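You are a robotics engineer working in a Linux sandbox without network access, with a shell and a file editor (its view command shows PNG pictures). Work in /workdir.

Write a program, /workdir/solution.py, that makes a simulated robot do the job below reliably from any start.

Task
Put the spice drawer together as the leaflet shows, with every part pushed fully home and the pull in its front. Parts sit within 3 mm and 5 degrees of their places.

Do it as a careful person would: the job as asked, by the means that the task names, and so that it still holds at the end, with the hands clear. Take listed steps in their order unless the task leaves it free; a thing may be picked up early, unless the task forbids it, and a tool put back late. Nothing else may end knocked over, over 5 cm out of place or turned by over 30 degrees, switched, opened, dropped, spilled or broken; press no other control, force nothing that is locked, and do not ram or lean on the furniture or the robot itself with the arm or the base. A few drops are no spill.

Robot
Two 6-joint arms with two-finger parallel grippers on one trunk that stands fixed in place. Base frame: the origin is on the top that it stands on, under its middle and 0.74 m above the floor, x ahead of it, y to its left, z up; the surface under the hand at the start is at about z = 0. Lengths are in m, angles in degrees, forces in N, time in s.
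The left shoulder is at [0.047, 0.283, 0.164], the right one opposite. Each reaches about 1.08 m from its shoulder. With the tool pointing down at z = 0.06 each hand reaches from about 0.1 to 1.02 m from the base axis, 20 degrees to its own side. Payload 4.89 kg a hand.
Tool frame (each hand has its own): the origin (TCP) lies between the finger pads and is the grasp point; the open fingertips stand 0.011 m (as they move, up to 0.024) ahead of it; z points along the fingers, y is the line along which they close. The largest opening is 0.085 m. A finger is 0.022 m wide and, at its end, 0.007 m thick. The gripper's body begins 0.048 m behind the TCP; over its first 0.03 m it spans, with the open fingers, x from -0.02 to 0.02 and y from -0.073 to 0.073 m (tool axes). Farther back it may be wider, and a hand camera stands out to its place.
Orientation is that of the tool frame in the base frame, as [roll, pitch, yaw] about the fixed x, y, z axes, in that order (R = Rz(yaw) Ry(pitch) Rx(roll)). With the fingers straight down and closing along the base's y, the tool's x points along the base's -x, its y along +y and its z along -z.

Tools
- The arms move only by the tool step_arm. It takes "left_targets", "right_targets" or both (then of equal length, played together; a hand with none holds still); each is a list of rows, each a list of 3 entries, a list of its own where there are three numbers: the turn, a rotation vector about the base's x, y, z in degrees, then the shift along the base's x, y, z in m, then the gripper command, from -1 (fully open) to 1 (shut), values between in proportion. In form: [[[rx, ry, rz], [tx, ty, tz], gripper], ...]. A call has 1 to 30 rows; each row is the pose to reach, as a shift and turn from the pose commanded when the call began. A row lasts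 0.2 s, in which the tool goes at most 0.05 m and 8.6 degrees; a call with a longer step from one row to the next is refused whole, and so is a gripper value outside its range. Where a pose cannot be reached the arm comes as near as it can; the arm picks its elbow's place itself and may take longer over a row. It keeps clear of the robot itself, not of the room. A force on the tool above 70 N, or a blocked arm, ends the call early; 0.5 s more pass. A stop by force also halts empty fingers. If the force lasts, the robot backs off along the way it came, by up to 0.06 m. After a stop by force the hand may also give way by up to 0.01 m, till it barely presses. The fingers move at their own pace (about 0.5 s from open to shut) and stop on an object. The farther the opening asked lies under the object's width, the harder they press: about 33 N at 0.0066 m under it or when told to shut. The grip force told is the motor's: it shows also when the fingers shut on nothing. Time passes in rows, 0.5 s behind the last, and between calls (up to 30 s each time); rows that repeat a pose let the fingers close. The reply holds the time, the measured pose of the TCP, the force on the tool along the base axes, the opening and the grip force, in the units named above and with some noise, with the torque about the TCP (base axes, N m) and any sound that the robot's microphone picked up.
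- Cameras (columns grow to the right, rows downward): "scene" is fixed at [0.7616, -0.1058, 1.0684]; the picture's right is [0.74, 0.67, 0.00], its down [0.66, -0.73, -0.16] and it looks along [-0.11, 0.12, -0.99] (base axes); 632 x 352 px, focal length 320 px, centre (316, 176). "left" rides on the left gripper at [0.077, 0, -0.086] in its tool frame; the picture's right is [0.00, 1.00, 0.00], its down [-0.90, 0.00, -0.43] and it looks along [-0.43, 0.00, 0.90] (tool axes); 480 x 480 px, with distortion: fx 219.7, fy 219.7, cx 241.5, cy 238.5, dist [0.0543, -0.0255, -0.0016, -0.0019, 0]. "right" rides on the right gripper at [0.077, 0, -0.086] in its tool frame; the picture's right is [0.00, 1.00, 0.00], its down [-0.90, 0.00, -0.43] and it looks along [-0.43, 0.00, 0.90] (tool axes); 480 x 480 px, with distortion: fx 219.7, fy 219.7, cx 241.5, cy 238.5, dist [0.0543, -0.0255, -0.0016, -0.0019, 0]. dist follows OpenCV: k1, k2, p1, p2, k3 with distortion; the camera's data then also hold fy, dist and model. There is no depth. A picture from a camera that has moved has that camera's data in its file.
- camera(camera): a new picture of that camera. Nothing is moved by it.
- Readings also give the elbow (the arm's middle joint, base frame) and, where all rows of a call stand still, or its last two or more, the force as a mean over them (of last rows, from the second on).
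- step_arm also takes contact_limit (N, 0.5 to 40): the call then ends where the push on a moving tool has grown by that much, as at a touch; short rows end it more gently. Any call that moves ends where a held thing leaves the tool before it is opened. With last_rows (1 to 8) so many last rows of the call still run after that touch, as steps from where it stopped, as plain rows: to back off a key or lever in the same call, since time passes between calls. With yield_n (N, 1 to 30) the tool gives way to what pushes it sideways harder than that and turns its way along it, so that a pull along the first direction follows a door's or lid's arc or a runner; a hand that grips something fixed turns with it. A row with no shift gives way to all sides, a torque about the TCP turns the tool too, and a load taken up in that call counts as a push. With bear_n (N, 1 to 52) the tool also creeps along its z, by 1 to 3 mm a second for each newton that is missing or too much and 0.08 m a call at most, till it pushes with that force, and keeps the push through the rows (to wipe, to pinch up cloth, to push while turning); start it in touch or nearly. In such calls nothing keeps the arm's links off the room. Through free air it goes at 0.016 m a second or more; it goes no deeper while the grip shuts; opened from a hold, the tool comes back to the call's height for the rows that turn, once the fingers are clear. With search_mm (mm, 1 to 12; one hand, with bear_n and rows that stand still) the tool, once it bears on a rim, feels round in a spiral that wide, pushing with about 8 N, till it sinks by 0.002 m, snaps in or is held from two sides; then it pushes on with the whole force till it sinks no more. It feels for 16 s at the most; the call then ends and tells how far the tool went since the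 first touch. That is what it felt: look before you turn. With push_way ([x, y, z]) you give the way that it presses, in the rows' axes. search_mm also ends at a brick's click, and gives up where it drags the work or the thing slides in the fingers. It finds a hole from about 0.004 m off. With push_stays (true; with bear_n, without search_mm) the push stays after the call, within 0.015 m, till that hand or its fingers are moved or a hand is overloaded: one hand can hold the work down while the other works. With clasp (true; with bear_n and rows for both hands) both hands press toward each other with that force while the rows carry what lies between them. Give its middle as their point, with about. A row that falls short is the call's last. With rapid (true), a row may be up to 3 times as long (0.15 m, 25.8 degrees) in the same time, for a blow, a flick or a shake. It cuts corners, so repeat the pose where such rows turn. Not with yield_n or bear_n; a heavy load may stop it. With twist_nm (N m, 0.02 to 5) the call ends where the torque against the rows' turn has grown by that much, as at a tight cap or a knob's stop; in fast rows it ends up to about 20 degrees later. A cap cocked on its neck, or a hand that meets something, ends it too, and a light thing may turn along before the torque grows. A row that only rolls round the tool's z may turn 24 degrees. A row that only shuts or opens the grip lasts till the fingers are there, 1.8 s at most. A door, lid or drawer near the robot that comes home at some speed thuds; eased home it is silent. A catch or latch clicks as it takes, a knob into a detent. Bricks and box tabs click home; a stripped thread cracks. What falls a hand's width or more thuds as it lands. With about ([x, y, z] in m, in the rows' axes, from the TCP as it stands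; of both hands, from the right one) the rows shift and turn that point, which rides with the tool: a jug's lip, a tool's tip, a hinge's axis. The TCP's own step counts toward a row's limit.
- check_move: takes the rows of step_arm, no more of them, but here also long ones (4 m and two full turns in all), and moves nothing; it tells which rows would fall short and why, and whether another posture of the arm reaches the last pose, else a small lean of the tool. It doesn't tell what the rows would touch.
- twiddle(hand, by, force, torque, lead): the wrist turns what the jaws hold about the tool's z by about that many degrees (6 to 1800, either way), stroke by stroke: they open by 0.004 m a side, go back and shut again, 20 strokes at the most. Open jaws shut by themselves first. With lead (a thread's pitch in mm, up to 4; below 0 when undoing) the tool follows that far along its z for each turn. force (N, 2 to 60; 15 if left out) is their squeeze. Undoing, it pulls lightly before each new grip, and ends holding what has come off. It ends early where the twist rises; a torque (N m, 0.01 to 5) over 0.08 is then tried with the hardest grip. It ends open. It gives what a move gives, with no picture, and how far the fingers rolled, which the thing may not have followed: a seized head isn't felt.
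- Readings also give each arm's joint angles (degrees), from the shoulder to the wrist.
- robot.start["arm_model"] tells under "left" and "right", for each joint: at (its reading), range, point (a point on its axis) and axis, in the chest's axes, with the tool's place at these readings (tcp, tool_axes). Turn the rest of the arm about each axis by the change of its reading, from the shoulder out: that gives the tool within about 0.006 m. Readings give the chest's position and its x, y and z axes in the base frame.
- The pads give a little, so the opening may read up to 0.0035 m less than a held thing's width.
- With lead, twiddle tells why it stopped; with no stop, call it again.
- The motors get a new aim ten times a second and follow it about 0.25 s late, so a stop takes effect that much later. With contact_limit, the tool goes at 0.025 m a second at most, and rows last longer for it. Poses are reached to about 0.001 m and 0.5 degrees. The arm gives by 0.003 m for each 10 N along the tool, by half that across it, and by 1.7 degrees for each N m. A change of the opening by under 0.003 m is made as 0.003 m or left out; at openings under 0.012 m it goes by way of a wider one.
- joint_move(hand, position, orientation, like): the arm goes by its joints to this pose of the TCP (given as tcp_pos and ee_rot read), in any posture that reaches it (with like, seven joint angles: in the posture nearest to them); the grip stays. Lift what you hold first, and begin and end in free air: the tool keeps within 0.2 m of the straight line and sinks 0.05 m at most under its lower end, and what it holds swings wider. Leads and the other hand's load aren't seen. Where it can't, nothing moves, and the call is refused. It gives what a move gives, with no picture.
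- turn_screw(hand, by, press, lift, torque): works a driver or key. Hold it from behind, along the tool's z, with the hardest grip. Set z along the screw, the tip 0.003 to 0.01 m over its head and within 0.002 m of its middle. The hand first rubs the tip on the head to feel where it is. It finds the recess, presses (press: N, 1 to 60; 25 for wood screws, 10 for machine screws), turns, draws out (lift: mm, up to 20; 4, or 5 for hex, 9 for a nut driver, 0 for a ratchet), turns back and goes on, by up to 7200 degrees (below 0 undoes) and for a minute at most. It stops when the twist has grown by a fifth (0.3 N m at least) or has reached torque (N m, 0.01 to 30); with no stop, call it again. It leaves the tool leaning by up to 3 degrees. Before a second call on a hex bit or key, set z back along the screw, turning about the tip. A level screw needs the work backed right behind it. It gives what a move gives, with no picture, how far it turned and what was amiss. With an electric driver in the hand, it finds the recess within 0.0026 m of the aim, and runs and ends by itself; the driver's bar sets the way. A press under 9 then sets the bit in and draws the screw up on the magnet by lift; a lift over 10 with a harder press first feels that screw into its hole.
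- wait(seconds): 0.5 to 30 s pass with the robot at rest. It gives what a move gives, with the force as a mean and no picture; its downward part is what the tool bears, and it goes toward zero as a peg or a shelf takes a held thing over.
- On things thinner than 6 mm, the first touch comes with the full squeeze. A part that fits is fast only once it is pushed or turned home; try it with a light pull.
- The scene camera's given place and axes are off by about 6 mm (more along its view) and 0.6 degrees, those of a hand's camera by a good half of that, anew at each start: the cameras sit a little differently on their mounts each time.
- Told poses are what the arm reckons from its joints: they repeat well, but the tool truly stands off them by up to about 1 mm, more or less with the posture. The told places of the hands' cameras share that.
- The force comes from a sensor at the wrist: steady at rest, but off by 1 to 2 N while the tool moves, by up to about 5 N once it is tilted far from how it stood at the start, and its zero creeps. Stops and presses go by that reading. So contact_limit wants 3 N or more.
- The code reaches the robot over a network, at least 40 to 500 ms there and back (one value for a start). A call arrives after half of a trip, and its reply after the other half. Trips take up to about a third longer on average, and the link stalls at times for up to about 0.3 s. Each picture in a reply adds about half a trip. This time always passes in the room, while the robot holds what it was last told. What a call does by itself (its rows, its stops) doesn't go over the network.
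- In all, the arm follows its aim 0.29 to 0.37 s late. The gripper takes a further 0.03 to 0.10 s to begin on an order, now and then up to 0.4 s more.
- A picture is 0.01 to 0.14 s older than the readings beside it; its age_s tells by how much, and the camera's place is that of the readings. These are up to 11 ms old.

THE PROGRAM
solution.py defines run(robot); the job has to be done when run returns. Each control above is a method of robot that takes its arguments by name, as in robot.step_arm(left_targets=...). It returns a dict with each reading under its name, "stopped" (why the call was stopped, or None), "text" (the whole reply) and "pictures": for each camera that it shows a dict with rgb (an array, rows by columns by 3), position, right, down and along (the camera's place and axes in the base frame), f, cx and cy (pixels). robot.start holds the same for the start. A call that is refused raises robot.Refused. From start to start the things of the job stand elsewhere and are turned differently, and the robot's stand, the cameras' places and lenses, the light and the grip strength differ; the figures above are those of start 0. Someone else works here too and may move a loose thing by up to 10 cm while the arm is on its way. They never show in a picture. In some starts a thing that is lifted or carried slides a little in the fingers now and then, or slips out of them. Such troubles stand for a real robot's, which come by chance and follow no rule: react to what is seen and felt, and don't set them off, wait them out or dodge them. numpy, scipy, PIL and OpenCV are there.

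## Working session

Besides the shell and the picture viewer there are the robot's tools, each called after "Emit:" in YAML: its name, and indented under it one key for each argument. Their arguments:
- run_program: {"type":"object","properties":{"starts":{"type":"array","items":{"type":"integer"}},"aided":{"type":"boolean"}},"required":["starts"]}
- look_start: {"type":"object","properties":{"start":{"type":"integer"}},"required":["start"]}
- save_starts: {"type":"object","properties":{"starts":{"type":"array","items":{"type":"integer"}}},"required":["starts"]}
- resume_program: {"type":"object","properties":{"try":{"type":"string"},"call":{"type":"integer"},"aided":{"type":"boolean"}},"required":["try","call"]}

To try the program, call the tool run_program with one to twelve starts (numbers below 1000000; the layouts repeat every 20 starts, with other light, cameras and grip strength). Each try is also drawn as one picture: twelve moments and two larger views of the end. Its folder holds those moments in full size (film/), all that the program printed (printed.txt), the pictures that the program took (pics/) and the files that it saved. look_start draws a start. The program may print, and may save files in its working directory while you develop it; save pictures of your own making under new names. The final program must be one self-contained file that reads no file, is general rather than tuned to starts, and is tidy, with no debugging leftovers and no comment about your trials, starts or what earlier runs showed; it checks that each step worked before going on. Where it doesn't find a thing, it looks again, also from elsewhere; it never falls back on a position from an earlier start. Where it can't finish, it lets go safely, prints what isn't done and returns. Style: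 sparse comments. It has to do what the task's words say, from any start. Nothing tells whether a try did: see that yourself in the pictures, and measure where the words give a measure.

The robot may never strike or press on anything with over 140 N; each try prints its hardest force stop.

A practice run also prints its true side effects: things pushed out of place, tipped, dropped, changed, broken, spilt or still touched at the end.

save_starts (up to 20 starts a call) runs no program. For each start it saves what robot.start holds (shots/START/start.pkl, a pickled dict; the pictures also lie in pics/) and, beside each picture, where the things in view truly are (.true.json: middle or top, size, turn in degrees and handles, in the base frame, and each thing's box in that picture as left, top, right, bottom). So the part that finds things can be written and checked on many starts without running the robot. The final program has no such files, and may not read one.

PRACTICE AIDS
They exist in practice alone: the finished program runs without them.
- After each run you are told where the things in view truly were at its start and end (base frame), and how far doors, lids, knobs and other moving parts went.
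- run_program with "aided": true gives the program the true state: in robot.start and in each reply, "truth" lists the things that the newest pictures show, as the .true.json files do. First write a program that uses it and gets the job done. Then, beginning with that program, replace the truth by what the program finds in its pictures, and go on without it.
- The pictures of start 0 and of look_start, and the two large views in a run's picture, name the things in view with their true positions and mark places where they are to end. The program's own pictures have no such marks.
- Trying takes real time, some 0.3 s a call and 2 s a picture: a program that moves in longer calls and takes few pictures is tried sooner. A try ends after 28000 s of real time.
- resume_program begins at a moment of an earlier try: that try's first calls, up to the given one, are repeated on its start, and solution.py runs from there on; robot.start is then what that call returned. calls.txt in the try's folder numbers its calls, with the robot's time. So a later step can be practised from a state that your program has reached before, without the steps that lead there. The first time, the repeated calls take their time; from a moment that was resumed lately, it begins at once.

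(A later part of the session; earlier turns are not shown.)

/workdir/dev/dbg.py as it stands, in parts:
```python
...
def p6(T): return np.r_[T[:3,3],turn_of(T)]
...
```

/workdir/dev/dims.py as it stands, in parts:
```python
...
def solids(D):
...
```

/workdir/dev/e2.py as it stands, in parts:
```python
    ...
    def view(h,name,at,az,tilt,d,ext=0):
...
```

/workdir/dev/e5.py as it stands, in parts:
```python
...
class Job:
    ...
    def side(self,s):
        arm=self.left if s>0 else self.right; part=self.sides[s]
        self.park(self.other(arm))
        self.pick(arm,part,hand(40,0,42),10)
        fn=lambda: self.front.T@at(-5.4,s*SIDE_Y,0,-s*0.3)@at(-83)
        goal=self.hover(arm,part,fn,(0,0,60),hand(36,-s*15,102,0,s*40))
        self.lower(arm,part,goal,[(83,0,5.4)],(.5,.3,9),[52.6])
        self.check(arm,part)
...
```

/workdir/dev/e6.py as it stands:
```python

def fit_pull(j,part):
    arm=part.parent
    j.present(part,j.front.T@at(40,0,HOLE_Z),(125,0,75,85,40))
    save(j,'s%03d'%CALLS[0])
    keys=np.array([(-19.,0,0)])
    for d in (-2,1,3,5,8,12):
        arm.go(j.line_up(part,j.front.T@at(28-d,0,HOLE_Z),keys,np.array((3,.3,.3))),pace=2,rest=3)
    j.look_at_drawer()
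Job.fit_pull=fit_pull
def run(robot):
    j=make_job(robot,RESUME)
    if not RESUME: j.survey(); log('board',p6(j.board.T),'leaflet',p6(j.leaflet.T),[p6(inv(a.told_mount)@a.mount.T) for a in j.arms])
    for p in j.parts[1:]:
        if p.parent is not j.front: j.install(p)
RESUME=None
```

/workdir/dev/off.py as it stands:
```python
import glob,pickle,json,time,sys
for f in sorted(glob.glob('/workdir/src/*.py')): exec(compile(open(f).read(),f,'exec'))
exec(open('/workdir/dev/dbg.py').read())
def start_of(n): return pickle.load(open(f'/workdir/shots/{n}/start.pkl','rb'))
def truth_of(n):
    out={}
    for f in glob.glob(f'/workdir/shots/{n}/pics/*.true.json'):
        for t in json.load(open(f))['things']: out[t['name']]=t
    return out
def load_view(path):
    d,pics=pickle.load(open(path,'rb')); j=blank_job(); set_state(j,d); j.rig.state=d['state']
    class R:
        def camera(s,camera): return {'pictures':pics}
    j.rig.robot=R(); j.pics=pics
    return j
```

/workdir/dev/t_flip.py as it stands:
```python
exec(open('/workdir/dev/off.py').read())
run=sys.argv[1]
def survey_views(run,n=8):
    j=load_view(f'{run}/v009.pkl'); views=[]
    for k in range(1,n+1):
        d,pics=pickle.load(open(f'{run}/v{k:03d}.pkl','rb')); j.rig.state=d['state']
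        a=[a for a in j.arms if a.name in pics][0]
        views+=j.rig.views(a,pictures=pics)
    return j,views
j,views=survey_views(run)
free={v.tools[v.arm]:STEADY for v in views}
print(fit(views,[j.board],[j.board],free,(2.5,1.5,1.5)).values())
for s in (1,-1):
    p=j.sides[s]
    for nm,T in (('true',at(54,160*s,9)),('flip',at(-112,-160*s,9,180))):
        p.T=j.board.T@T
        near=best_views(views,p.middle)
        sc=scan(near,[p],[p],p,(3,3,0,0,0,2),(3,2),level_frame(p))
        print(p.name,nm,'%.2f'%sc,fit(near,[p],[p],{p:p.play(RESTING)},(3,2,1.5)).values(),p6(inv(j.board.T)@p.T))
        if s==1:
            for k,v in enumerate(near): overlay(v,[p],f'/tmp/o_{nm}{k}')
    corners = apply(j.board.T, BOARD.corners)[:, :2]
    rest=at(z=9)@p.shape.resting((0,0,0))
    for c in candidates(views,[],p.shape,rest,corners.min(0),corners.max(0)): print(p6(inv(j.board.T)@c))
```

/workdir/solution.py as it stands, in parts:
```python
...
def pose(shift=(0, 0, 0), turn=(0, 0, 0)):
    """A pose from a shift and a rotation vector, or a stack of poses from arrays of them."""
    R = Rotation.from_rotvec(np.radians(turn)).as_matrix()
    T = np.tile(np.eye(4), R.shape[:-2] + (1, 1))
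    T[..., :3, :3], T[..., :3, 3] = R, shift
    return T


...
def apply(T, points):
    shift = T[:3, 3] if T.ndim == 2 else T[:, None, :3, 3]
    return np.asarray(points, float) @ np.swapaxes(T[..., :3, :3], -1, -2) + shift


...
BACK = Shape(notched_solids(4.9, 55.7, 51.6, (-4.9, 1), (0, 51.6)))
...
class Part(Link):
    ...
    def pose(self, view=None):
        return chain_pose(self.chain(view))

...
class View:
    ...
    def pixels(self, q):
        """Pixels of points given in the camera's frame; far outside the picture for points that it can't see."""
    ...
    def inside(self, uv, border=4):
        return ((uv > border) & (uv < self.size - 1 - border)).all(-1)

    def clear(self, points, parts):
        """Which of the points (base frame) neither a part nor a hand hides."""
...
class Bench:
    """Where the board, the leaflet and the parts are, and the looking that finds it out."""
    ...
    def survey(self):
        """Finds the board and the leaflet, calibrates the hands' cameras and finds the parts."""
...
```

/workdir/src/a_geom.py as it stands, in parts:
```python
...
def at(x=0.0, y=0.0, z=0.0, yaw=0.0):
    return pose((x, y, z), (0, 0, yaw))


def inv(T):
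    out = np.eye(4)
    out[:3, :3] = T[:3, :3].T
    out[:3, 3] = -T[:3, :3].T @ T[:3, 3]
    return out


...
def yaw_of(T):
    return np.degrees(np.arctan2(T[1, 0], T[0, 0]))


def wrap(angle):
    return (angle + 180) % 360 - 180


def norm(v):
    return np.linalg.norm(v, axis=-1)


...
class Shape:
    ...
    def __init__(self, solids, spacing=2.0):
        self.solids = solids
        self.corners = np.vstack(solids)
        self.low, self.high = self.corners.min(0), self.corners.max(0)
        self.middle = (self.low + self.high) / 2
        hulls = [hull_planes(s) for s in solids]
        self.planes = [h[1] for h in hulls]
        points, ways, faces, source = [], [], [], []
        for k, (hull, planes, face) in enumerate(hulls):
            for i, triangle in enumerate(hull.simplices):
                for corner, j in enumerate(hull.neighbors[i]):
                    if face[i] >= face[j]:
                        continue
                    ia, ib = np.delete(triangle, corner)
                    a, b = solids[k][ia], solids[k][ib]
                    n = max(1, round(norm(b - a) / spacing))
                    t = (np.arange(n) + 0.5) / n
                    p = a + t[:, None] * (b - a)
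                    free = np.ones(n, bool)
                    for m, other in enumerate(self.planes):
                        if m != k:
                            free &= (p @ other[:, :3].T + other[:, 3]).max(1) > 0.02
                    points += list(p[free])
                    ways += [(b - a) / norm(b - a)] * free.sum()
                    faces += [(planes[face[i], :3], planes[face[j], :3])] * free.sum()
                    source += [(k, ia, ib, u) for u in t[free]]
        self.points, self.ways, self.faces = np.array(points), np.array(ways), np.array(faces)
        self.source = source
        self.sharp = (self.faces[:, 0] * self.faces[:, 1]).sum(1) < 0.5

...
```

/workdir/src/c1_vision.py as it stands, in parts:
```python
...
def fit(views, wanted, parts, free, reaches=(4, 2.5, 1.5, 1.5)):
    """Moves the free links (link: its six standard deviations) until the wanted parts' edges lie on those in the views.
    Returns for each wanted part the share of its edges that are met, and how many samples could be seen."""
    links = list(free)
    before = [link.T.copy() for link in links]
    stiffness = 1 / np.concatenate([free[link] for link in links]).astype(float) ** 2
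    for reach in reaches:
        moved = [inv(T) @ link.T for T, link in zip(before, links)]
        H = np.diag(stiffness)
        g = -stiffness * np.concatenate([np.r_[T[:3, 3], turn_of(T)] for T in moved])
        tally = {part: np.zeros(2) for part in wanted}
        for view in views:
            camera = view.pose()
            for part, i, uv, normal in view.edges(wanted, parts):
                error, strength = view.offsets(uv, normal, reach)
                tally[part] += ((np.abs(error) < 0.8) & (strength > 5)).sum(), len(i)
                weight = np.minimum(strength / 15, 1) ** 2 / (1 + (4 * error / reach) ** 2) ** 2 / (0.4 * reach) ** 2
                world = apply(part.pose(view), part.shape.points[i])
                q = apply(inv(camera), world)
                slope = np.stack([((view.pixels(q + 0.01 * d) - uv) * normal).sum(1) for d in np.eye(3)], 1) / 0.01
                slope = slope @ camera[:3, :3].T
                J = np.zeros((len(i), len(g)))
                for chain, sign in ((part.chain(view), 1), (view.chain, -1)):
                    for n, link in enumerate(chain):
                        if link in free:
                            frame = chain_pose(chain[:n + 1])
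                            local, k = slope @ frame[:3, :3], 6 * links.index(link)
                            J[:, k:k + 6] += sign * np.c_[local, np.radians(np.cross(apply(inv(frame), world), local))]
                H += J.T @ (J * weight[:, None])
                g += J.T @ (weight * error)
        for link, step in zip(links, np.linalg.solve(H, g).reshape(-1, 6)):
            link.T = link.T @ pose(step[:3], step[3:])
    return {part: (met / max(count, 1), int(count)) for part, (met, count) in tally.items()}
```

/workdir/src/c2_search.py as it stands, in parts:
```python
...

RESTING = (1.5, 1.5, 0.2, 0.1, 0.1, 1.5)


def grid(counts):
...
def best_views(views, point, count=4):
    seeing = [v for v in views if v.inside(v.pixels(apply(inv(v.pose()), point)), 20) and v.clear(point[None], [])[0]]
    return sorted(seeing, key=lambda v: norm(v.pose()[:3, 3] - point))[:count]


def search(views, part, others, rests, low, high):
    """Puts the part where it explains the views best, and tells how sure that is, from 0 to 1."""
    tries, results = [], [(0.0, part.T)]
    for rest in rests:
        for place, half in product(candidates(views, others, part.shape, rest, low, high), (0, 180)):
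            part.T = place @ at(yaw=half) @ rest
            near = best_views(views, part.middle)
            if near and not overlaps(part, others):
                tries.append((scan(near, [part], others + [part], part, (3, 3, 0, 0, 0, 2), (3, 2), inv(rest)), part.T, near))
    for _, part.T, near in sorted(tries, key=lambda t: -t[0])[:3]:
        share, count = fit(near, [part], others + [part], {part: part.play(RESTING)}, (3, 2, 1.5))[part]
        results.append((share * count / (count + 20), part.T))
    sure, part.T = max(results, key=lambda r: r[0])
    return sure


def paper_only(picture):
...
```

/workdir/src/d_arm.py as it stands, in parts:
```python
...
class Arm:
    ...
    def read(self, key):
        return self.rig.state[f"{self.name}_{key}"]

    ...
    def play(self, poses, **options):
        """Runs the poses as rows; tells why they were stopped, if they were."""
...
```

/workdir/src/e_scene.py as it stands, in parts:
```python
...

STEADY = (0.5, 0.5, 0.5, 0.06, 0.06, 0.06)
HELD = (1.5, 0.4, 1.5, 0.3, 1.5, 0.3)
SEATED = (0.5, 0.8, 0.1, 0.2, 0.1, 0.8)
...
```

View /tmp/m.png

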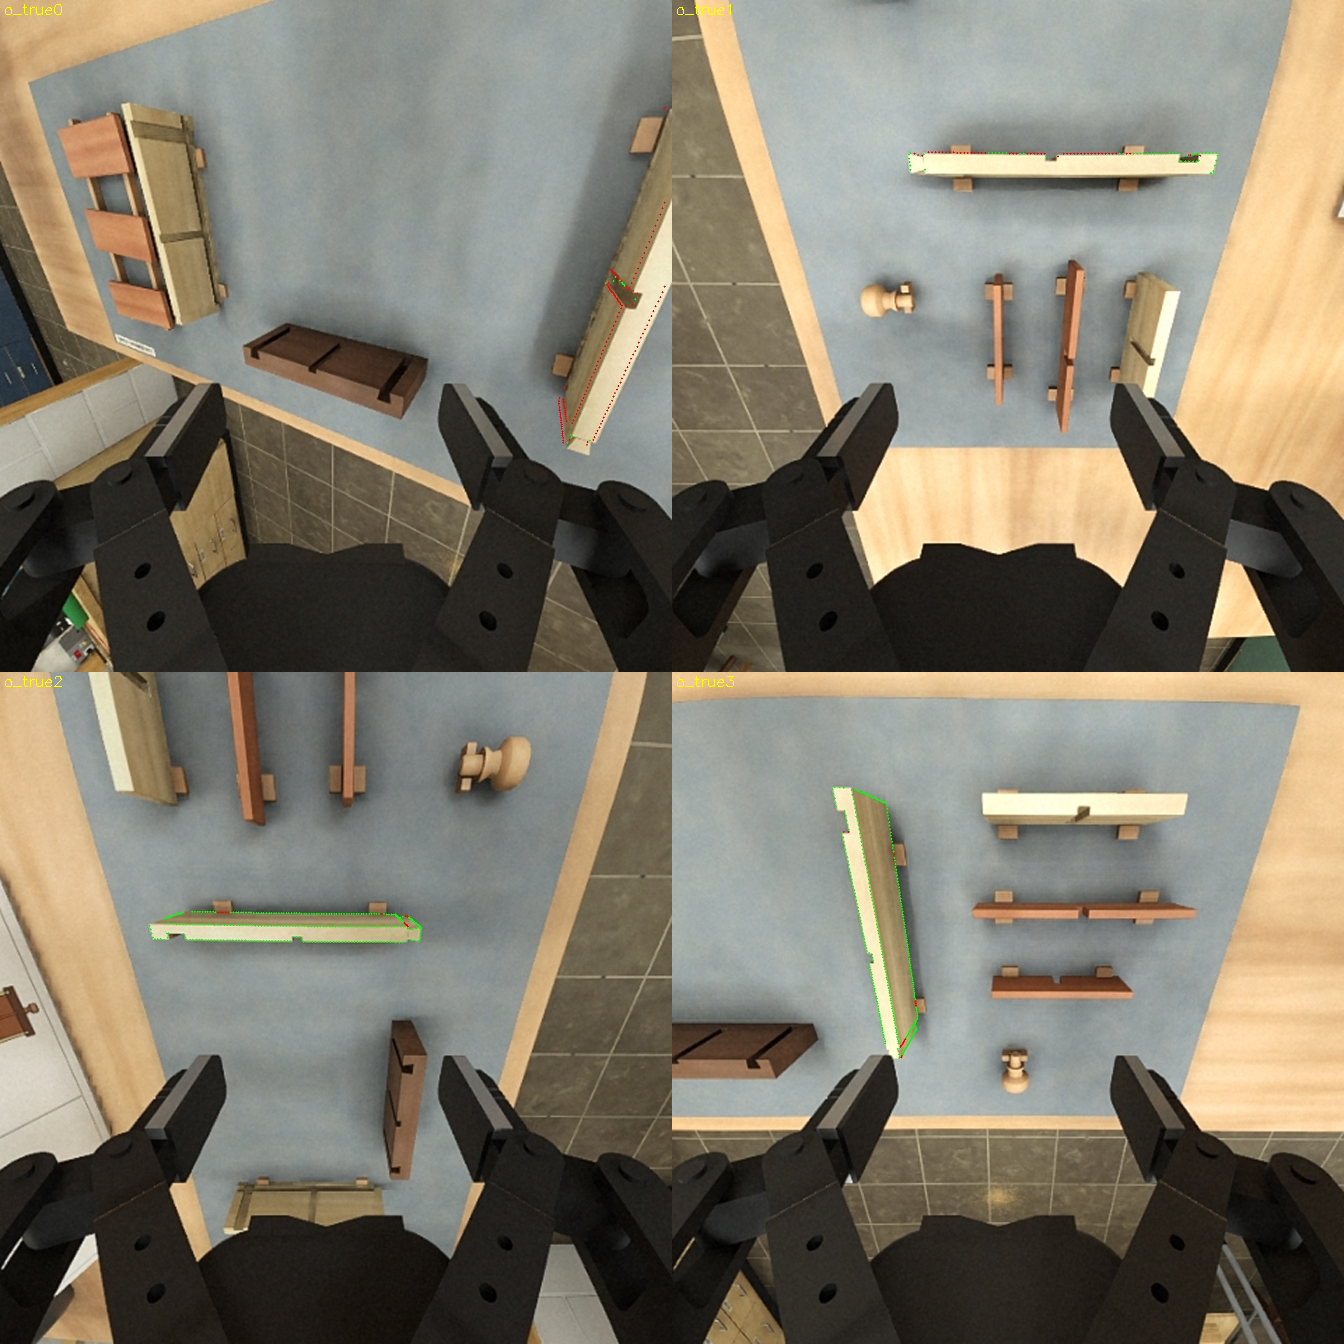

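```bash
cd /workdir && cat > dev/t_flip2.py <<'E'
exec(open('/workdir/dev/t_flip.py').read().split("free={v")[0])
for s in (1,-1): j.sides[s].T=j.board.T@at(54,160*s,9); j.sides[s].known=True
print([p6(inv(a.told_mount)@a.mount.T) for a in j.arms],p6(j.board.T))
free = {j.board: (5, 5, 0.3, 0.05, 0.05, 1)}
free.update({arm.mount: (2, 2, 2, 0.5, 0.5, 0.5) for arm in j.arms})
free.update({view.tools[view.arm]: STEADY for view in views})
free.update({part: part.play(RESTING) for part in j.known})
t0={v:v.tools[v.arm].T.copy() for v in views}
met=fit(views,j.known+[j.board],j.known+[j.board],free,(6,5,4,2.5,1.5,1.5))
print({p.name:'%.2f'%m[0] for p,m in met.items()})
print([p6(inv(a.told_mount)@a.mount.T) for a in j.arms],p6(j.board.T))
for v in views: print(v.arm.name,p6(inv(t0[v])@v.tools[v.arm].T))
for p in j.known: print(p.name,p6(inv(j.board.T)@p.T))
E
python3 dev/t_flip2.py runs/013_start2; cat dev/survey_only.py dev/t_survey.py
```

```text
[array([ 2.15,  1.96, -2.53,  0.03,  0.2 , -0.34]), array([ 0.3 ,  2.27,  1.03,  0.  ,  0.24, -0.34])] [550.37  -5.85   0.07  -0.06   0.04   0.13]
{'front': '0.95', 'right side': '0.94', 'left side': '0.91', 'first slat': '0.92', 'second slat': '0.80', 'third slat': '0.84', 'back': '0.90', 'long divider': '0.93', 'short divider': '0.97', 'pull': '0.89', 'board': '0.99'}
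[array([ 2.11,  1.8 , -2.54,  0.02,  0.21, -0.34]), array([ 0.21,  2.28,  1.11,  0.01,  0.25, -0.35])] [550.36  -5.8    0.07  -0.05   0.07   0.15]
left [-0.32 -0.28 -0.04  0.06 -0.01 -0.03]
left [ 0.2   0.47  0.11 -0.01  0.01  0.01]
left [-0.5  -0.6   0.03 -0.07 -0.07  0.04]
left [ 0.62  0.41 -0.09  0.01  0.07 -0.02]
right [-0.52 -0.2   0.2   0.04 -0.   -0.04]
right [-0.08  0.01  0.02 -0.01 -0.03  0.03]
right [ 0.53 -0.17 -0.24 -0.01  0.02  0.04]
right [ 0.07  0.35  0.03 -0.02  0.02 -0.02]
front [64.24 -0.34  9.03 -0.02 -0.11 -0.04]
right side [ 54.23 160.05   9.17  -0.1   -0.02  -0.02]
left side [  54.13 -160.49    9.09    0.05    0.     -0.01]
first slat [ -10.29 -300.57   17.82   -0.06   -0.04   -2.12]
second slat [ -95.36 -300.47   17.69   -0.1    -0.13    2.92]
third slat [  75.21 -300.81   17.7    -0.08   -0.14 -177.85]
back [-110.06  290.24    9.23   -0.01    0.01   -0.04]
long divider [-49.93 300.48   8.87  -0.15  -0.12 180.  ]
short divider [ 10.16 290.14   8.9   -0.21   0.1  179.9 ]
pull [ 98.87 255.91  22.43   0.05  -0.07   0.15]
import pickle
def run(robot):
    rig=Rig(robot)
    vs=rig.views(None,*rig.arms,pictures=robot.start['pictures'])
    O=candidates(vs,[],BOARD,np.eye(4),np.array([250,-350]),np.array([850,350]),8.0,1)[0]
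    if O[0,0]<0: O=O@at(yaw=180)
    out=[]
    for a in rig.arms:
        o=rig.arms[a is rig.left]; o.go(hand(480,o.side*380,300))
        s=a.side
        for T in (hand(0,s*260,140,s*90),hand(60,s*250,160),hand(60,s*70,140,0,-s*30),hand(10,s*30,140,-s*90)):
            r=a.travel(O@T,rest=3); print(r,distance(a.aim,a.pose),a.read('joint angles'))
            out.append((a.name,dict(rig.state),robot.camera(camera=a.name)))
    pickle.dump((robot.start,out),open('survey.pkl','wb'))
exec(open('/workdir/dev/off.py').read())
def load(d):
    st,out=pickle.load(open(d+'/survey.pkl','rb')); rig=Rig(Fake(st))
    first=rig.views(None,*rig.arms,pictures=st['pictures']); vs=[]
    for name,state,r in out:
        rig.state=state; vs+=rig.views(getattr(rig,name),pictures=r['pictures'])
    return st,rig,first,vs
if __name__=='__main__':
  for d in sys.argv[1:]:
    st,rig,first,vs=load(d); t0=time.time()
    O=candidates(first,[],BOARD,np.eye(4),np.array([250,-350]),np.array([850,350]),8.0,1)[0]
    if O[0,0]<0: O=O@at(yaw=180)
    board=Part('board',BOARD); board.T=O
    scan(vs,[board],[board],board,np.eye(4),(12,12,0,0,0,2),(4,1),5)
    free={board:(5,5,.3,.05,.05,1)}; free.update({a.mount:(3,3,3,.4,.4,.4) for a in rig.arms}); free.update({v.tools[v.arm]:STEADY for v in vs})
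    r=fit(vs,[board],[board],free,(8,6,4,2.5,1.5,1.5))
    print(d,r[board],p6(board.T),[p6(inv(a.told_mount)@a.mount.T) for a in rig.arms],'%.1f'%(time.time()-t0))
    c=apply(board.T,BOARD.corners)[:,:2]; known=[]
    Otrue,_=kit_from_truth(list(truth_of(int(d.split('start')[1])%20).values()))
    for name,shape,z in [('front',FRONT,9),('sideP',SIDES[1],9),('sideN',SIDES[-1],9),('long',LONG,9),('back',BACK,9),('short',SHORT,9),('slat',SLAT,18),('slat',SLAT,18),('slat',SLAT,18),('pull',PULL,9)]:
        p=Part(name,shape); t0=time.time()
        s=search(vs,p,known,[at(z=z)@shape.resting((0,0,0))],c.min(0),c.max(0)); known.append(p)
        print('  ',name,'%.2f'%s,p6(inv(Otrue)@p.T),'%.1f'%(time.time()-t0))
    free.update({p:resting_play(p) for p in known})
    r=fit(vs,known+[board],known+[board],free,(2.5,1.5,1.5))
    print(['%.2f'%q[0] for q in r.values()],[p6(inv(a.told_mount)@a.mount.T) for a in rig.arms])
```

```bash
cd /workdir && cat > dev/survey_only.py <<'E'
import pickle
class Recorder:
    def __init__(s,r): s.r=r; s.start=r.start; s.Refused=r.Refused; s.out=[]
    def __getattr__(s,k):
        def g(**kw):
            o=getattr(s.r,k)(**kw); s.out.append({a:b for a,b in o.items() if a!='truth' and (a!='pictures' or k=='camera')}); return o
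        return g
def search(*a,**k): return 0.0
def run(robot):
    r=Recorder(robot)
    try: Bench(r).survey()
    except Trouble as e: print(e)
    pickle.dump((robot.start,r.out),open('survey.pkl','wb'))
E
cat src/*.py dev/survey_only.py > solution.py
```

```text
(no output)
```

Emit:
run_program:
  starts: [24,25,26,27,28,30,32,37]
  aided: true

```text
start 24: the program ran to its end; ended at 41 s after 18 calls; force stops 0; side effects: none; picture: runs/014_start24/film.png
truly, at the start (base frame, m): left drawer side middle [0.521, -0.215, 0.035], turned 90.0 degrees; right drawer side middle [0.521, 0.105, 0.035], turned 90.0 degrees; cedar bottom slat middle [0.455, -0.355, 0.021], turned 93.0 degrees; cedar bottom slat middle [0.54, -0.355, 0.021], turned 88.0 degrees; cedar bottom slat middle [0.625, -0.355, 0.021], turned 92.0 degrees; ash drawer back middle [0.44, 0.235, 0.035], turned 90.0 degrees; long cherry divider middle [0.5, 0.245, 0.027], turned 90.0 degrees; short cherry divider middle [0.56, 0.235, 0.027], turned 90.0 degrees; turned beech pull middle [0.649, 0.201, 0.022], turned 90.0 degrees; walnut drawer front middle [0.614, -0.055, 0.038], turned 90.0 degrees; spice drawer kit board middle [0.55, -0.055, 0.011], turned 90.0 degrees; spice drawer leaflet middle [0.204, 0.025, 0.133], turned 93.0 degrees
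truly, at the end (base frame, m): left drawer side middle [0.521, -0.215, 0.035], turned 90.0 degrees; right drawer side middle [0.521, 0.105, 0.035], turned 90.0 degrees; cedar bottom slat middle [0.455, -0.355, 0.021], turned 93.0 degrees; cedar bottom slat middle [0.54, -0.355, 0.021], turned 88.0 degrees; cedar bottom slat middle [0.625, -0.355, 0.021], turned 92.0 degrees; ash drawer back middle [0.44, 0.235, 0.035], turned 90.0 degrees; long cherry divider middle [0.5, 0.245, 0.027], turned 90.0 degrees; short cherry divider middle [0.56, 0.235, 0.027], turned 90.0 degrees; turned beech pull middle [0.649, 0.201, 0.022], turned 90.0 degrees; walnut drawer front middle [0.614, -0.055, 0.038], turned 90.0 degrees; spice drawer kit board middle [0.55, -0.055, 0.011], turned 90.0 degrees; spice drawer leaflet middle [0.204, 0.025, 0.133], turned 93.0 degrees

start 25: the program ran to its end; ended at 37 s after 18 calls; force stops 0; side effects: none; picture: runs/014_start25/film.png
truly, at the start (base frame, m): left drawer side middle [0.471, -0.215, 0.035], turned 90.0 degrees; right drawer side middle [0.471, 0.105, 0.035], turned 90.0 degrees; cedar bottom slat middle [0.405, -0.355, 0.021], turned 93.0 degrees; cedar bottom slat middle [0.49, -0.355, 0.021], turned 88.0 degrees; cedar bottom slat middle [0.575, -0.355, 0.021], turned 92.0 degrees; ash drawer back middle [0.39, 0.235, 0.035], turned 90.0 degrees; long cherry divider middle [0.45, 0.245, 0.027], turned 90.0 degrees; short cherry divider middle [0.51, 0.235, 0.027], turned 90.0 degrees; turned beech pull middle [0.599, 0.201, 0.022], turned 90.0 degrees; walnut drawer front middle [0.564, -0.055, 0.038], turned 90.0 degrees; spice drawer kit board middle [0.5, -0.055, 0.011], turned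 90.0 degrees; spice drawer leaflet middle [0.188, 0.008, 0.133], turned 87.0 degrees
truly, at the end (base frame, m): left drawer side middle [0.471, -0.215, 0.035], turned 90.0 degrees; right drawer side middle [0.471, 0.105, 0.035], turned 90.0 degrees; cedar bottom slat middle [0.405, -0.355, 0.021], turned 93.0 degrees; cedar bottom slat middle [0.49, -0.355, 0.021], turned 88.0 degrees; cedar bottom slat middle [0.575, -0.355, 0.021], turned 92.0 degrees; ash drawer back middle [0.39, 0.235, 0.035], turned 90.0 degrees; long cherry divider middle [0.45, 0.245, 0.027], turned 90.0 degrees; short cherry divider middle [0.51, 0.235, 0.027], turned 90.0 degrees; turned beech pull middle [0.599, 0.201, 0.022], turned 90.0 degrees; walnut drawer front middle [0.564, -0.055, 0.038], turned 90.0 degrees; spice drawer kit board middle [0.5, -0.055, 0.011], turned 90.0 degrees; spice drawer leaflet middle [0.188, 0.008, 0.133], turned 87.0 degrees

start 26: the program ran to its end; ended at 44 s after 18 calls; force stops 0; side effects: none; picture: runs/014_start26/film.png
truly, at the start (base frame, m): left drawer side middle [0.52, -0.137, 0.035], turned 135.0 degrees; right drawer side middle [0.294, 0.089, 0.035], turned 135.0 degrees; cedar bottom slat middle [0.573, -0.283, 0.021], turned 138.0 degrees; cedar bottom slat middle [0.633, -0.223, 0.021], turned 133.0 degrees; cedar bottom slat middle [0.693, -0.163, 0.021], turned 137.0 degrees; ash drawer back middle [0.145, 0.124, 0.035], turned 135.0 degrees; long cherry divider middle [0.18, 0.173, 0.027], turned 135.0 degrees; short cherry divider middle [0.23, 0.209, 0.027], turned 135.0 degrees; turned beech pull middle [0.317, 0.248, 0.022], turned 135.0 degrees; walnut drawer front middle [0.473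, 0.042, 0.038], turned 135.0 degrees; spice drawer leaflet middle [0.207, -0.239, 0.133], turned 126.0 degrees; spice drawer kit board middle [0.428, -0.004, 0.011], turned 135.0 degrees
truly, at the end (base frame, m): left drawer side middle [0.52, -0.137, 0.035], turned 135.0 degrees; right drawer side middle [0.294, 0.089, 0.035], turned 135.0 degrees; cedar bottom slat middle [0.573, -0.283, 0.021], turned 138.0 degrees; cedar bottom slat middle [0.633, -0.223, 0.021], turned 133.0 degrees; cedar bottom slat middle [0.693, -0.163, 0.021], turned 137.0 degrees; ash drawer back middle [0.145, 0.124, 0.035], turned 135.0 degrees; long cherry divider middle [0.18, 0.173, 0.027], turned 135.0 degrees; short cherry divider middle [0.23, 0.209, 0.027], turned 135.0 degrees; turned beech pull middle [0.317, 0.248, 0.022], turned 135.0 degrees; walnut drawer front middle [0.473, 0.042, 0.038], turned 135.0 degrees; spice drawer kit board middle [0.428, -0.004, 0.011], turned 135.0 degrees; spice drawer leaflet middle [0.207, -0.239, 0.133], turned 126.0 degrees

start 27: the program ran to its end; ended at 40 s after 18 calls; force stops 0; side effects: none; picture: runs/014_start27/film.png
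truly, at the start (base frame, m): left drawer side middle [0.521, -0.115, 0.035], turned 90.0 degrees; right drawer side middle [0.521, 0.205, 0.035], turned 90.0 degrees; cedar bottom slat middle [0.455, -0.255, 0.021], turned 93.0 degrees; cedar bottom slat middle [0.54, -0.255, 0.021], turned 88.0 degrees; cedar bottom slat middle [0.625, -0.255, 0.021], turned 92.0 degrees; ash drawer back middle [0.44, 0.335, 0.035], turned 90.0 degrees; long cherry divider middle [0.5, 0.345, 0.027], turned 90.0 degrees; short cherry divider middle [0.56, 0.335, 0.027], turned 90.0 degrees; turned beech pull middle [0.649, 0.301, 0.022], turned 90.0 degrees; walnut drawer front middle [0.614, 0.045, 0.038], turned 90.0 degrees; spice drawer kit board middle [0.55, 0.045, 0.011], turned 90.0 degrees
truly, at the end (base frame, m): left drawer side middle [0.521, -0.115, 0.035], turned 90.0 degrees; right drawer side middle [0.521, 0.205, 0.035], turned 90.0 degrees; cedar bottom slat middle [0.455, -0.255, 0.021], turned 93.0 degrees; cedar bottom slat middle [0.54, -0.255, 0.021], turned 88.0 degrees; cedar bottom slat middle [0.625, -0.255, 0.021], turned 92.0 degrees; ash drawer back middle [0.44, 0.335, 0.035], turned 90.0 degrees; long cherry divider middle [0.5, 0.345, 0.027], turned 90.0 degrees; short cherry divider middle [0.56, 0.335, 0.027], turned 90.0 degrees; turned beech pull middle [0.649, 0.301, 0.022], turned 90.0 degrees; walnut drawer front middle [0.614, 0.045, 0.038], turned 90.0 degrees; spice drawer kit board middle [0.55, 0.045, 0.011], turned 90.0 degrees; spice drawer leaflet middle [0.235, 0.114, 0.133], turned 85.0 degrees

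start 28: the program ran to its end; ended at 42 s after 18 calls; force stops 0; side effects: none; picture: runs/014_start28/film.png
truly, at the start (base frame, m): left drawer side middle [0.521, -0.115, 0.035], turned 90.0 degrees; right drawer side middle [0.521, 0.205, 0.035], turned 90.0 degrees; cedar bottom slat middle [0.455, -0.255, 0.021], turned 93.0 degrees; cedar bottom slat middle [0.54, -0.255, 0.021], turned 88.0 degrees; cedar bottom slat middle [0.625, -0.255, 0.021], turned 92.0 degrees; ash drawer back middle [0.44, 0.335, 0.035], turned 90.0 degrees; long cherry divider middle [0.5, 0.345, 0.027], turned 90.0 degrees; short cherry divider middle [0.56, 0.335, 0.027], turned 90.0 degrees; turned beech pull middle [0.649, 0.301, 0.022], turned 90.0 degrees; walnut drawer front middle [0.614, 0.045, 0.038], turned 90.0 degrees; spice drawer kit board middle [0.55, 0.045, 0.011], turned 90.0 degrees
truly, at the end (base frame, m): left drawer side middle [0.521, -0.115, 0.035], turned 90.0 degrees; right drawer side middle [0.521, 0.205, 0.035], turned 90.0 degrees; cedar bottom slat middle [0.455, -0.255, 0.021], turned 93.0 degrees; cedar bottom slat middle [0.54, -0.255, 0.021], turned 88.0 degrees; cedar bottom slat middle [0.625, -0.255, 0.021], turned 92.0 degrees; ash drawer back middle [0.44, 0.335, 0.035], turned 90.0 degrees; long cherry divider middle [0.5, 0.345, 0.027], turned 90.0 degrees; short cherry divider middle [0.56, 0.335, 0.027], turned 90.0 degrees; turned beech pull middle [0.649, 0.301, 0.022], turned 90.0 degrees; walnut drawer front middle [0.614, 0.045, 0.038], turned 90.0 degrees; spice drawer kit board middle [0.55, 0.045, 0.011], turned 90.0 degrees; spice drawer leaflet middle [0.208, -0.018, 0.133], turned 101.0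 degrees

start 30: the program ran to its end; ended at 38 s after 18 calls; force stops 0; side effects: none; picture: runs/014_start30/film.png
truly, at the start (base frame, m): left drawer side middle [0.521, -0.115, 0.035], turned 90.0 degrees; right drawer side middle [0.521, 0.205, 0.035], turned 90.0 degrees; cedar bottom slat middle [0.455, -0.255, 0.021], turned 93.0 degrees; cedar bottom slat middle [0.54, -0.255, 0.021], turned 88.0 degrees; cedar bottom slat middle [0.625, -0.255, 0.021], turned 92.0 degrees; ash drawer back middle [0.44, 0.335, 0.035], turned 90.0 degrees; long cherry divider middle [0.5, 0.345, 0.027], turned 90.0 degrees; short cherry divider middle [0.56, 0.335, 0.027], turned 90.0 degrees; turned beech pull middle [0.649, 0.301, 0.022], turned 90.0 degrees; walnut drawer front middle [0.614, 0.045, 0.038], turned 90.0 degrees; spice drawer kit board middle [0.55, 0.045, 0.011], turned 90.0 degrees
truly, at the end (base frame, m): left drawer side middle [0.521, -0.115, 0.035], turned 90.0 degrees; right drawer side middle [0.521, 0.205, 0.035], turned 90.0 degrees; cedar bottom slat middle [0.455, -0.255, 0.021], turned 93.0 degrees; cedar bottom slat middle [0.54, -0.255, 0.021], turned 88.0 degrees; cedar bottom slat middle [0.625, -0.255, 0.021], turned 92.0 degrees; ash drawer back middle [0.44, 0.335, 0.035], turned 90.0 degrees; long cherry divider middle [0.5, 0.345, 0.027], turned 90.0 degrees; short cherry divider middle [0.56, 0.335, 0.027], turned 90.0 degrees; turned beech pull middle [0.649, 0.301, 0.022], turned 90.0 degrees; walnut drawer front middle [0.614, 0.045, 0.038], turned 90.0 degrees; spice drawer kit board middle [0.55, 0.045, 0.011], turned 90.0 degrees; spice drawer leaflet middle [0.229, 0.118, 0.133],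 turned 98.0 degrees

start 32: the program ran to its end; ended at 38 s after 18 calls; force stops 0; side effects: none; picture: runs/014_start32/film.png
truly, at the start (base frame, m): left drawer side middle [0.471, -0.115, 0.035], turned 90.0 degrees; right drawer side middle [0.471, 0.205, 0.035], turned 90.0 degrees; cedar bottom slat middle [0.405, -0.255, 0.021], turned 93.0 degrees; cedar bottom slat middle [0.49, -0.255, 0.021], turned 88.0 degrees; cedar bottom slat middle [0.575, -0.255, 0.021], turned 92.0 degrees; ash drawer back middle [0.39, 0.335, 0.035], turned 90.0 degrees; long cherry divider middle [0.45, 0.345, 0.027], turned 90.0 degrees; short cherry divider middle [0.51, 0.335, 0.027], turned 90.0 degrees; turned beech pull middle [0.599, 0.301, 0.022], turned 90.0 degrees; spice drawer leaflet middle [0.182, 0.109, 0.133], turned 96.0 degrees; spice drawer kit board middle [0.5, 0.045, 0.011], turned 90.0 degrees; walnut drawer front middle [0.564, 0.045, 0.038], turned 90.0 degrees
truly, at the end (base frame, m): left drawer side middle [0.471, -0.115, 0.035], turned 90.0 degrees; right drawer side middle [0.471, 0.205, 0.035], turned 90.0 degrees; cedar bottom slat middle [0.405, -0.255, 0.021], turned 93.0 degrees; cedar bottom slat middle [0.49, -0.255, 0.021], turned 88.0 degrees; cedar bottom slat middle [0.575, -0.255, 0.021], turned 92.0 degrees; ash drawer back middle [0.39, 0.335, 0.035], turned 90.0 degrees; long cherry divider middle [0.45, 0.345, 0.027], turned 90.0 degrees; short cherry divider middle [0.51, 0.335, 0.027], turned 90.0 degrees; turned beech pull middle [0.599, 0.301, 0.022], turned 90.0 degrees; walnut drawer front middle [0.564, 0.045, 0.038], turned 90.0 degrees; spice drawer kit board middle [0.5, 0.045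, 0.011], turned 90.0 degrees; spice drawer leaflet middle [0.182, 0.109, 0.133], turned 96.0 degrees

start 37: the program ran to its end; ended at 37 s after 18 calls; force stops 0; side effects: none; picture: runs/014_start37/film.png
truly, at the start (base frame, m): left drawer side middle [0.521, -0.065, 0.035], turned 90.0 degrees; right drawer side middle [0.521, 0.255, 0.035], turned 90.0 degrees; cedar bottom slat middle [0.455, -0.205, 0.021], turned 93.0 degrees; cedar bottom slat middle [0.54, -0.205, 0.021], turned 88.0 degrees; cedar bottom slat middle [0.625, -0.205, 0.021], turned 92.0 degrees; ash drawer back middle [0.44, 0.385, 0.035], turned 90.0 degrees; long cherry divider middle [0.5, 0.395, 0.027], turned 90.0 degrees; short cherry divider middle [0.56, 0.385, 0.027], turned 90.0 degrees; turned beech pull middle [0.649, 0.351, 0.022], turned 90.0 degrees; walnut drawer front middle [0.614, 0.095, 0.038], turned 90.0 degrees; spice drawer kit board middle [0.55, 0.095, 0.011], turned 90.0 degrees
truly, at the end (base frame, m): left drawer side middle [0.521, -0.065, 0.035], turned 90.0 degrees; right drawer side middle [0.521, 0.255, 0.035], turned 90.0 degrees; cedar bottom slat middle [0.455, -0.205, 0.021], turned 93.0 degrees; cedar bottom slat middle [0.54, -0.205, 0.021], turned 88.0 degrees; cedar bottom slat middle [0.625, -0.205, 0.021], turned 92.0 degrees; ash drawer back middle [0.44, 0.385, 0.035], turned 90.0 degrees; long cherry divider middle [0.5, 0.395, 0.027], turned 90.0 degrees; short cherry divider middle [0.56, 0.385, 0.027], turned 90.0 degrees; turned beech pull middle [0.649, 0.351, 0.022], turned 90.0 degrees; walnut drawer front middle [0.614, 0.095, 0.038], turned 90.0 degrees; spice drawer kit board middle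 [0.55, 0.095, 0.011], turned 90.0 degrees; spice drawer leaflet middle [0.227, 0.141, 0.133], turned 83.0 degrees
```

```bash
cd /workdir && python3 - <<'E'
import re
p='src/a_geom.py'; s=open(p).read()
s=s.replace("points, ways, faces, source = [], [], [], []","points, ways, faces = [], [], []")
s=s.replace("                    source += [(k, ia, ib, u) for u in t[free]]\n","")
s=s.replace("        self.source = source\n","")
s=s.replace("""                    ia, ib = np.delete(triangle, corner)
                    a, b = solids[k][ia], solids[k][ib]
""","""                    a, b = solids[k][np.delete(triangle, corner)]
""")
open(p,'w').write(s)
p='src/c1_vision.py'; s=open(p).read()
s=s.replace("""    Returns for each wanted part the share of its edges that are met, and how many samples could be seen.\"\"\"""",
"""    Returns for each wanted part the share of its edges that are met, the few cross edges counting for more,
    and how many samples could be seen.\"\"\"""")
s=s.replace("tally = {part: np.zeros(2) for part in wanted}","tally = {part: np.zeros((2, 3)) for part in wanted}")
s=s.replace("""                tally[part] += ((np.abs(error) < 0.8) & (strength > 5)).sum(), len(i)
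""","""                axis = np.abs(part.shape.ways[i]).argmax(1)
                tally[part] += np.bincount(axis, (np.abs(error) < 0.8) & (strength > 5), 3), np.bincount(axis, minlength=3)
""")
s=s.replace("""    return {part: (met / max(count, 1), int(count)) for part, (met, count) in tally.items()}""",
"""    return {part: ((met / np.sqrt(count + 1)).sum() / max(np.sqrt(count).sum(), 1), count.sum()) for part, (met, count) in tally.items()}""")
open(p,'w').write(s)
p='src/c2_search.py'; s=open(p).read()
s=s.replace("RESTING = (1.5, 1.5, 0.2, 0.1, 0.1, 1.5)\n","RESTING = (1.5, 1.5, 0.2, 0.1, 0.1, 1.5)\nSTEADY = (0.5, 0.5, 0.5, 0.06, 0.06, 0.06)\n")
s=s.replace("""    for _, part.T, near in sorted(tries, key=lambda t: -t[0])[:3]:
        share, count = fit(near, [part], others + [part], {part: part.play(RESTING)}, (3, 2, 1.5))[part]
        results.append((share * count / (count + 20), part.T))
""","""    for _, part.T, near in sorted(tries, key=lambda t: -t[0])[:6]:
        tools = {view.tools[view.arm]: view.tools[view.arm].T for view in near}
        free = {part: part.play(RESTING), **dict.fromkeys(tools, STEADY)}
        share, count = fit(near, [part], others + [part], free, (4, 3, 2, 1.5))[part]
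        results.append((share * count / (count + 20), part.T))
        for link in tools:
            link.T = tools[link]
    search.results = results
""")
open(p,'w').write(s)
p='src/e_scene.py'; s=open(p).read()
s=s.replace("STEADY = (0.5, 0.5, 0.5, 0.06, 0.06, 0.06)\n","")
open(p,'w').write(s)
E
cat > dev/t_survey.py <<'E'
exec(open('/workdir/dev/off.py').read())
class Replay:
    def __init__(s,d): s.start,s.out=pickle.load(open(d+'/survey.pkl','rb'))
    def step_arm(s,**k): return s.out.pop(0)
    camera=step_arm
TRUE={'front':[(64,0,0)],'right side':[(54,160,0)],'left side':[(54,-160,0)],'back':[(-110,290,0)],'long divider':[(-50,300,0),(-50,300,180)],'short divider':[(10,290,0),(10,290,180)],'pull':[(99,256,0)]}
for n in ('first','second','third'): TRUE[n+' slat']=[(x,-300,y) for x in(-95,-10,75) for y in (0,180)]
def right(p,T):
    T=inv(J.board.T)@T
    return any(norm(T[:2,3]-t[:2])<2.5 and abs(wrap(yaw_of(T)-t[2]))<6 for t in TRUE[p.name])
_s=search
def search(views,p,*a,**k):
    global VIEWS; VIEWS=views
    r=_s(views,p,*a,**k); R=search.results
    good=max([s for s,T in R if right(p,T)],default=0); bad=max([s for s,T in R if not right(p,T)],default=0)
    print('%s %.2f/%.2f%s'%(p.name[:6],good,bad,'' if good>bad else '!!'),end='  '); return r
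if __name__=='__main__':
  for d in sys.argv[1:]:
    t0=time.time(); J=Bench(Replay(d)); print(d[-8:],end=' '); J.survey(); print('%.0fs'%(time.time()-t0))
E
python3 dev/t_survey.py runs/014_start2[4-7] > /tmp/a.txt & python3 dev/t_survey.py runs/014_start28 runs/014_start3? > /tmp/b.txt; wait; cat /tmp/a.txt /tmp/b.txt
```

```text
_start24 right  0.92/0.70  left s 0.86/0.63  long d 0.91/0.24  front 0.94/0.78  back 0.86/0.81  first  0.86/0.00  second 0.79/0.52  third  0.77/0.49  short  0.91/0.59  pull 0.73/0.40  13s
_start25 right  0.84/0.60  left s 0.78/0.55  long d 0.90/0.20  front 0.92/0.79  back 0.77/0.76  first  0.84/0.00  second 0.81/0.51  third  0.78/0.51  short  0.88/0.16  pull 0.62/0.37  16s
_start26 right  0.89/0.69  left s 0.84/0.61  long d 0.89/0.33  front 0.92/0.78  back 0.83/0.81  first  0.84/0.00  second 0.78/0.36  third  0.76/0.36  short  0.92/0.32  pull 0.66/0.42  24s
_start27 right  0.89/0.67  left s 0.86/0.62  long d 0.92/0.22  front 0.92/0.79  back 0.86/0.86!!  first  0.90/0.00  second 0.83/0.54  third  0.78/0.55  short  0.92/0.21  pull 0.67/0.44  14s
_start28 right  0.92/0.71  left s 0.84/0.61  long d 0.90/0.21  front 0.93/0.80  back 0.87/0.85  first  0.91/0.00  second 0.82/0.53  third  0.81/0.50  short  0.90/0.14  pull 0.69/0.34  14s
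_start30 right  0.91/0.70  left s 0.84/0.61  long d 0.90/0.21  front 0.93/0.80  back 0.90/0.84  first  0.91/0.00  second 0.83/0.52  third  0.77/0.42  short  0.87/0.23  pull 0.70/0.37  15s
_start32 right  0.89/0.70  left s 0.85/0.61  long d 0.89/0.69  front 0.94/0.80  back 0.92/0.88  first  0.88/0.00  second 0.78/0.42  third  0.75/0.45  short  0.87/0.58  pull 0.71/0.46  14s
_start37 right  0.91/0.69  left s 0.87/0.61  long d 0.89/0.21  front 0.94/0.81  back 0.89/0.85  first  0.87/0.00  second 0.77/0.49  third  0.77/0.52  short  0.92/0.18  pull 0.67/0.47  17s
```

```bash
cd /workdir && python3 - <<'E'
p='src/c2_search.py'; s=open(p).read()
s=s.replace("""def search(views, part""",'''def face_the_dado(views, part, parts):
    """Turns the standing back round if the notch in its top edge shows on the other side."""
    spots = apply(part.pose(), [(x, y, BACK.high[2] + 0.2) for x in (3, -3) for y in (0, -8, 8)])
    contrast = np.zeros(2)
    for view in views:
        uv = view.pixels(apply(inv(view.pose()), spots))
        if view.inside(uv).all() and view.clear(spots, parts).all():
            colours = np.array([cv2.getRectSubPix(view.ycc, (1, 1), tuple(p))[0, 0] for p in uv]).reshape(2, 3, 3)
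            contrast += norm(colours[:, 0] - colours[:, 1:].mean(1))
    face_the_dado.contrast = contrast
    if contrast[1] > contrast[0]:
        part.T = part.T @ at(yaw=180)


def search(views, part''')
s=s.replace("""    sure, part.T = max(results, key=lambda r: r[0])
""","""    sure, part.T = max(results, key=lambda r: r[0])
    if part.shape is BACK and part.T[2, 2] > 0.9:
        face_the_dado(best_views(views, part.middle), part, others)
""")
open(p,'w').write(s)
p='dev/t_survey.py'; s=open(p).read()
s=s.replace("; return r","\n    if p.name=='back': print(face_the_dado.contrast,right(p,p.T),end=' ')\n    return r")
open(p,'w').write(s)
E
python3 dev/t_survey.py runs/014_start2[4-7] > /tmp/a.txt & python3 dev/t_survey.py runs/014_start28 runs/014_start3? > /tmp/b.txt; wait; cat /tmp/a.txt /tmp/b.txt | grep -o 'back.*first'; cat src/*.py dev/dbg.py dev/hooks.py dev/e6.py > solution.py
```

```text
back 0.86/0.81  [391.7    1.89] True first
back 0.77/0.76  [313.81   3.63] True first
back 0.83/0.81  [393.32   6.75] True first
back 0.86/0.86!!  [  4.19 351.19] True first
back 0.87/0.85  [382.3    6.83] True first
back 0.90/0.84  [339.26   4.05] True first
back 0.92/0.88  [260.92   3.19] True first
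back 0.89/0.85  [376.78   2.67] True first
```

Emit:
run_program:
  starts: [2]
  aided: true

```text
start 2: the program crashed; ended at 434 s after 244 calls; force stops 0; side effects: none; picture: runs/015_start2/film.png
truly, at the start (base frame, m): left drawer side middle [0.521, -0.165, 0.035], turned 90.0 degrees; right drawer side middle [0.521, 0.155, 0.035], turned 90.0 degrees; cedar bottom slat middle [0.455, -0.305, 0.021], turned 93.0 degrees; cedar bottom slat middle [0.54, -0.305, 0.021], turned 88.0 degrees; cedar bottom slat middle [0.625, -0.305, 0.021], turned 92.0 degrees; ash drawer back middle [0.44, 0.285, 0.035], turned 90.0 degrees; long cherry divider middle [0.5, 0.295, 0.027], turned 90.0 degrees; short cherry divider middle [0.56, 0.285, 0.027], turned 90.0 degrees; turned beech pull middle [0.649, 0.251, 0.022], turned 90.0 degrees; walnut drawer front middle [0.614, -0.005, 0.038], turned 90.0 degrees; spice drawer kit board middle [0.55, -0.005, 0.011], turned 90.0 degrees; spice drawer leaflet middle [0.203, -0.023, 0.133], turned 90.0 degrees
truly, at the end (base frame, m): left drawer side middle [0.592, -0.073, 0.035], turned 87.0 degrees; right drawer side middle [0.6, 0.042, 0.035], turned 86.0 degrees; cedar bottom slat middle [0.603, -0.016, 0.017], turned -94.0 degrees; cedar bottom slat middle [0.651, -0.018, 0.017], turned -94.0 degrees; cedar bottom slat middle [0.554, -0.012, 0.017], turned -94.0 degrees; ash drawer back middle [0.525, -0.011, 0.035], turned 86.0 degrees; long cherry divider middle [0.5, 0.295, 0.027], turned 90.0 degrees; short cherry divider middle [0.56, 0.285, 0.027], turned 90.0 degrees; turned beech pull middle [0.65, 0.251, 0.022], turned 94.0 degrees; spice drawer kit board middle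 [0.55, -0.005, 0.011], turned 90.0 degrees; walnut drawer front middle [0.684, -0.021, 0.038], turned 86.0 degrees; spice drawer leaflet middle [0.203, -0.023, 0.133], turned 90.0 degrees
 244   434 TROUBLE the back is not home
Traceback (most recent call last):
  File "solution.py", line 1138, in run
    if p.parent is not j.front: j.install(p)
                                ~~~~~~~~~^^^
  File "solution.py", line 1082, in <lambda>
    old=getattr(cls,name); setattr(cls,name,lambda self,*a,**k:f(old,self,*a,**k))
                                                               ~^^^^^^^^^^^^^^^^^
  File "solution.py", line 1116, in _
    save(j,'s%03d'%CALLS[0]); log('INSTALL',part.name); old(j,part)
                                                        ~~~^^^^^^^^
  File "solution.py", line 1037, in install
    fitting.get(part.shape, self.fit_side)(part)
    ~~~~~~~~~~~~~~~~~~~~~~~~~~~~~~~~~~~~~~^^^^^^
  File "solution.py", line 1017, in fit_back
    self.lower(part, lambda: self.across(BACK_DADO, 0), [(0, 55, 0), (0, -55, 0)], (0.3, 0.6, 9), [52], (-45, 0, 101, 110, 35))
    ~~~~~~~~~~^^^^^^^^^^^^^^^^^^^^^^^^^^^^^^^^^^^^^^^^^^^^^^^^^^^^^^^^^^^^^^^^^^^^^^^^^^^^^^^^^^^^^^^^^^^^^^^^^^^^^^^^^^^^^^^^^
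  File "solution.py", line 944, in lower
    return self.confirm(part, (3, 3, 6, 0, 0, 0))
           ~~~~~~~~~~~~^^^^^^^^^^^^^^^^^^^^^^^^^^
  File "solution.py", line 953, in confirm
    raise Trouble(f"the {part.name} is not home")
<run_path>.Trouble: the back is not home
```

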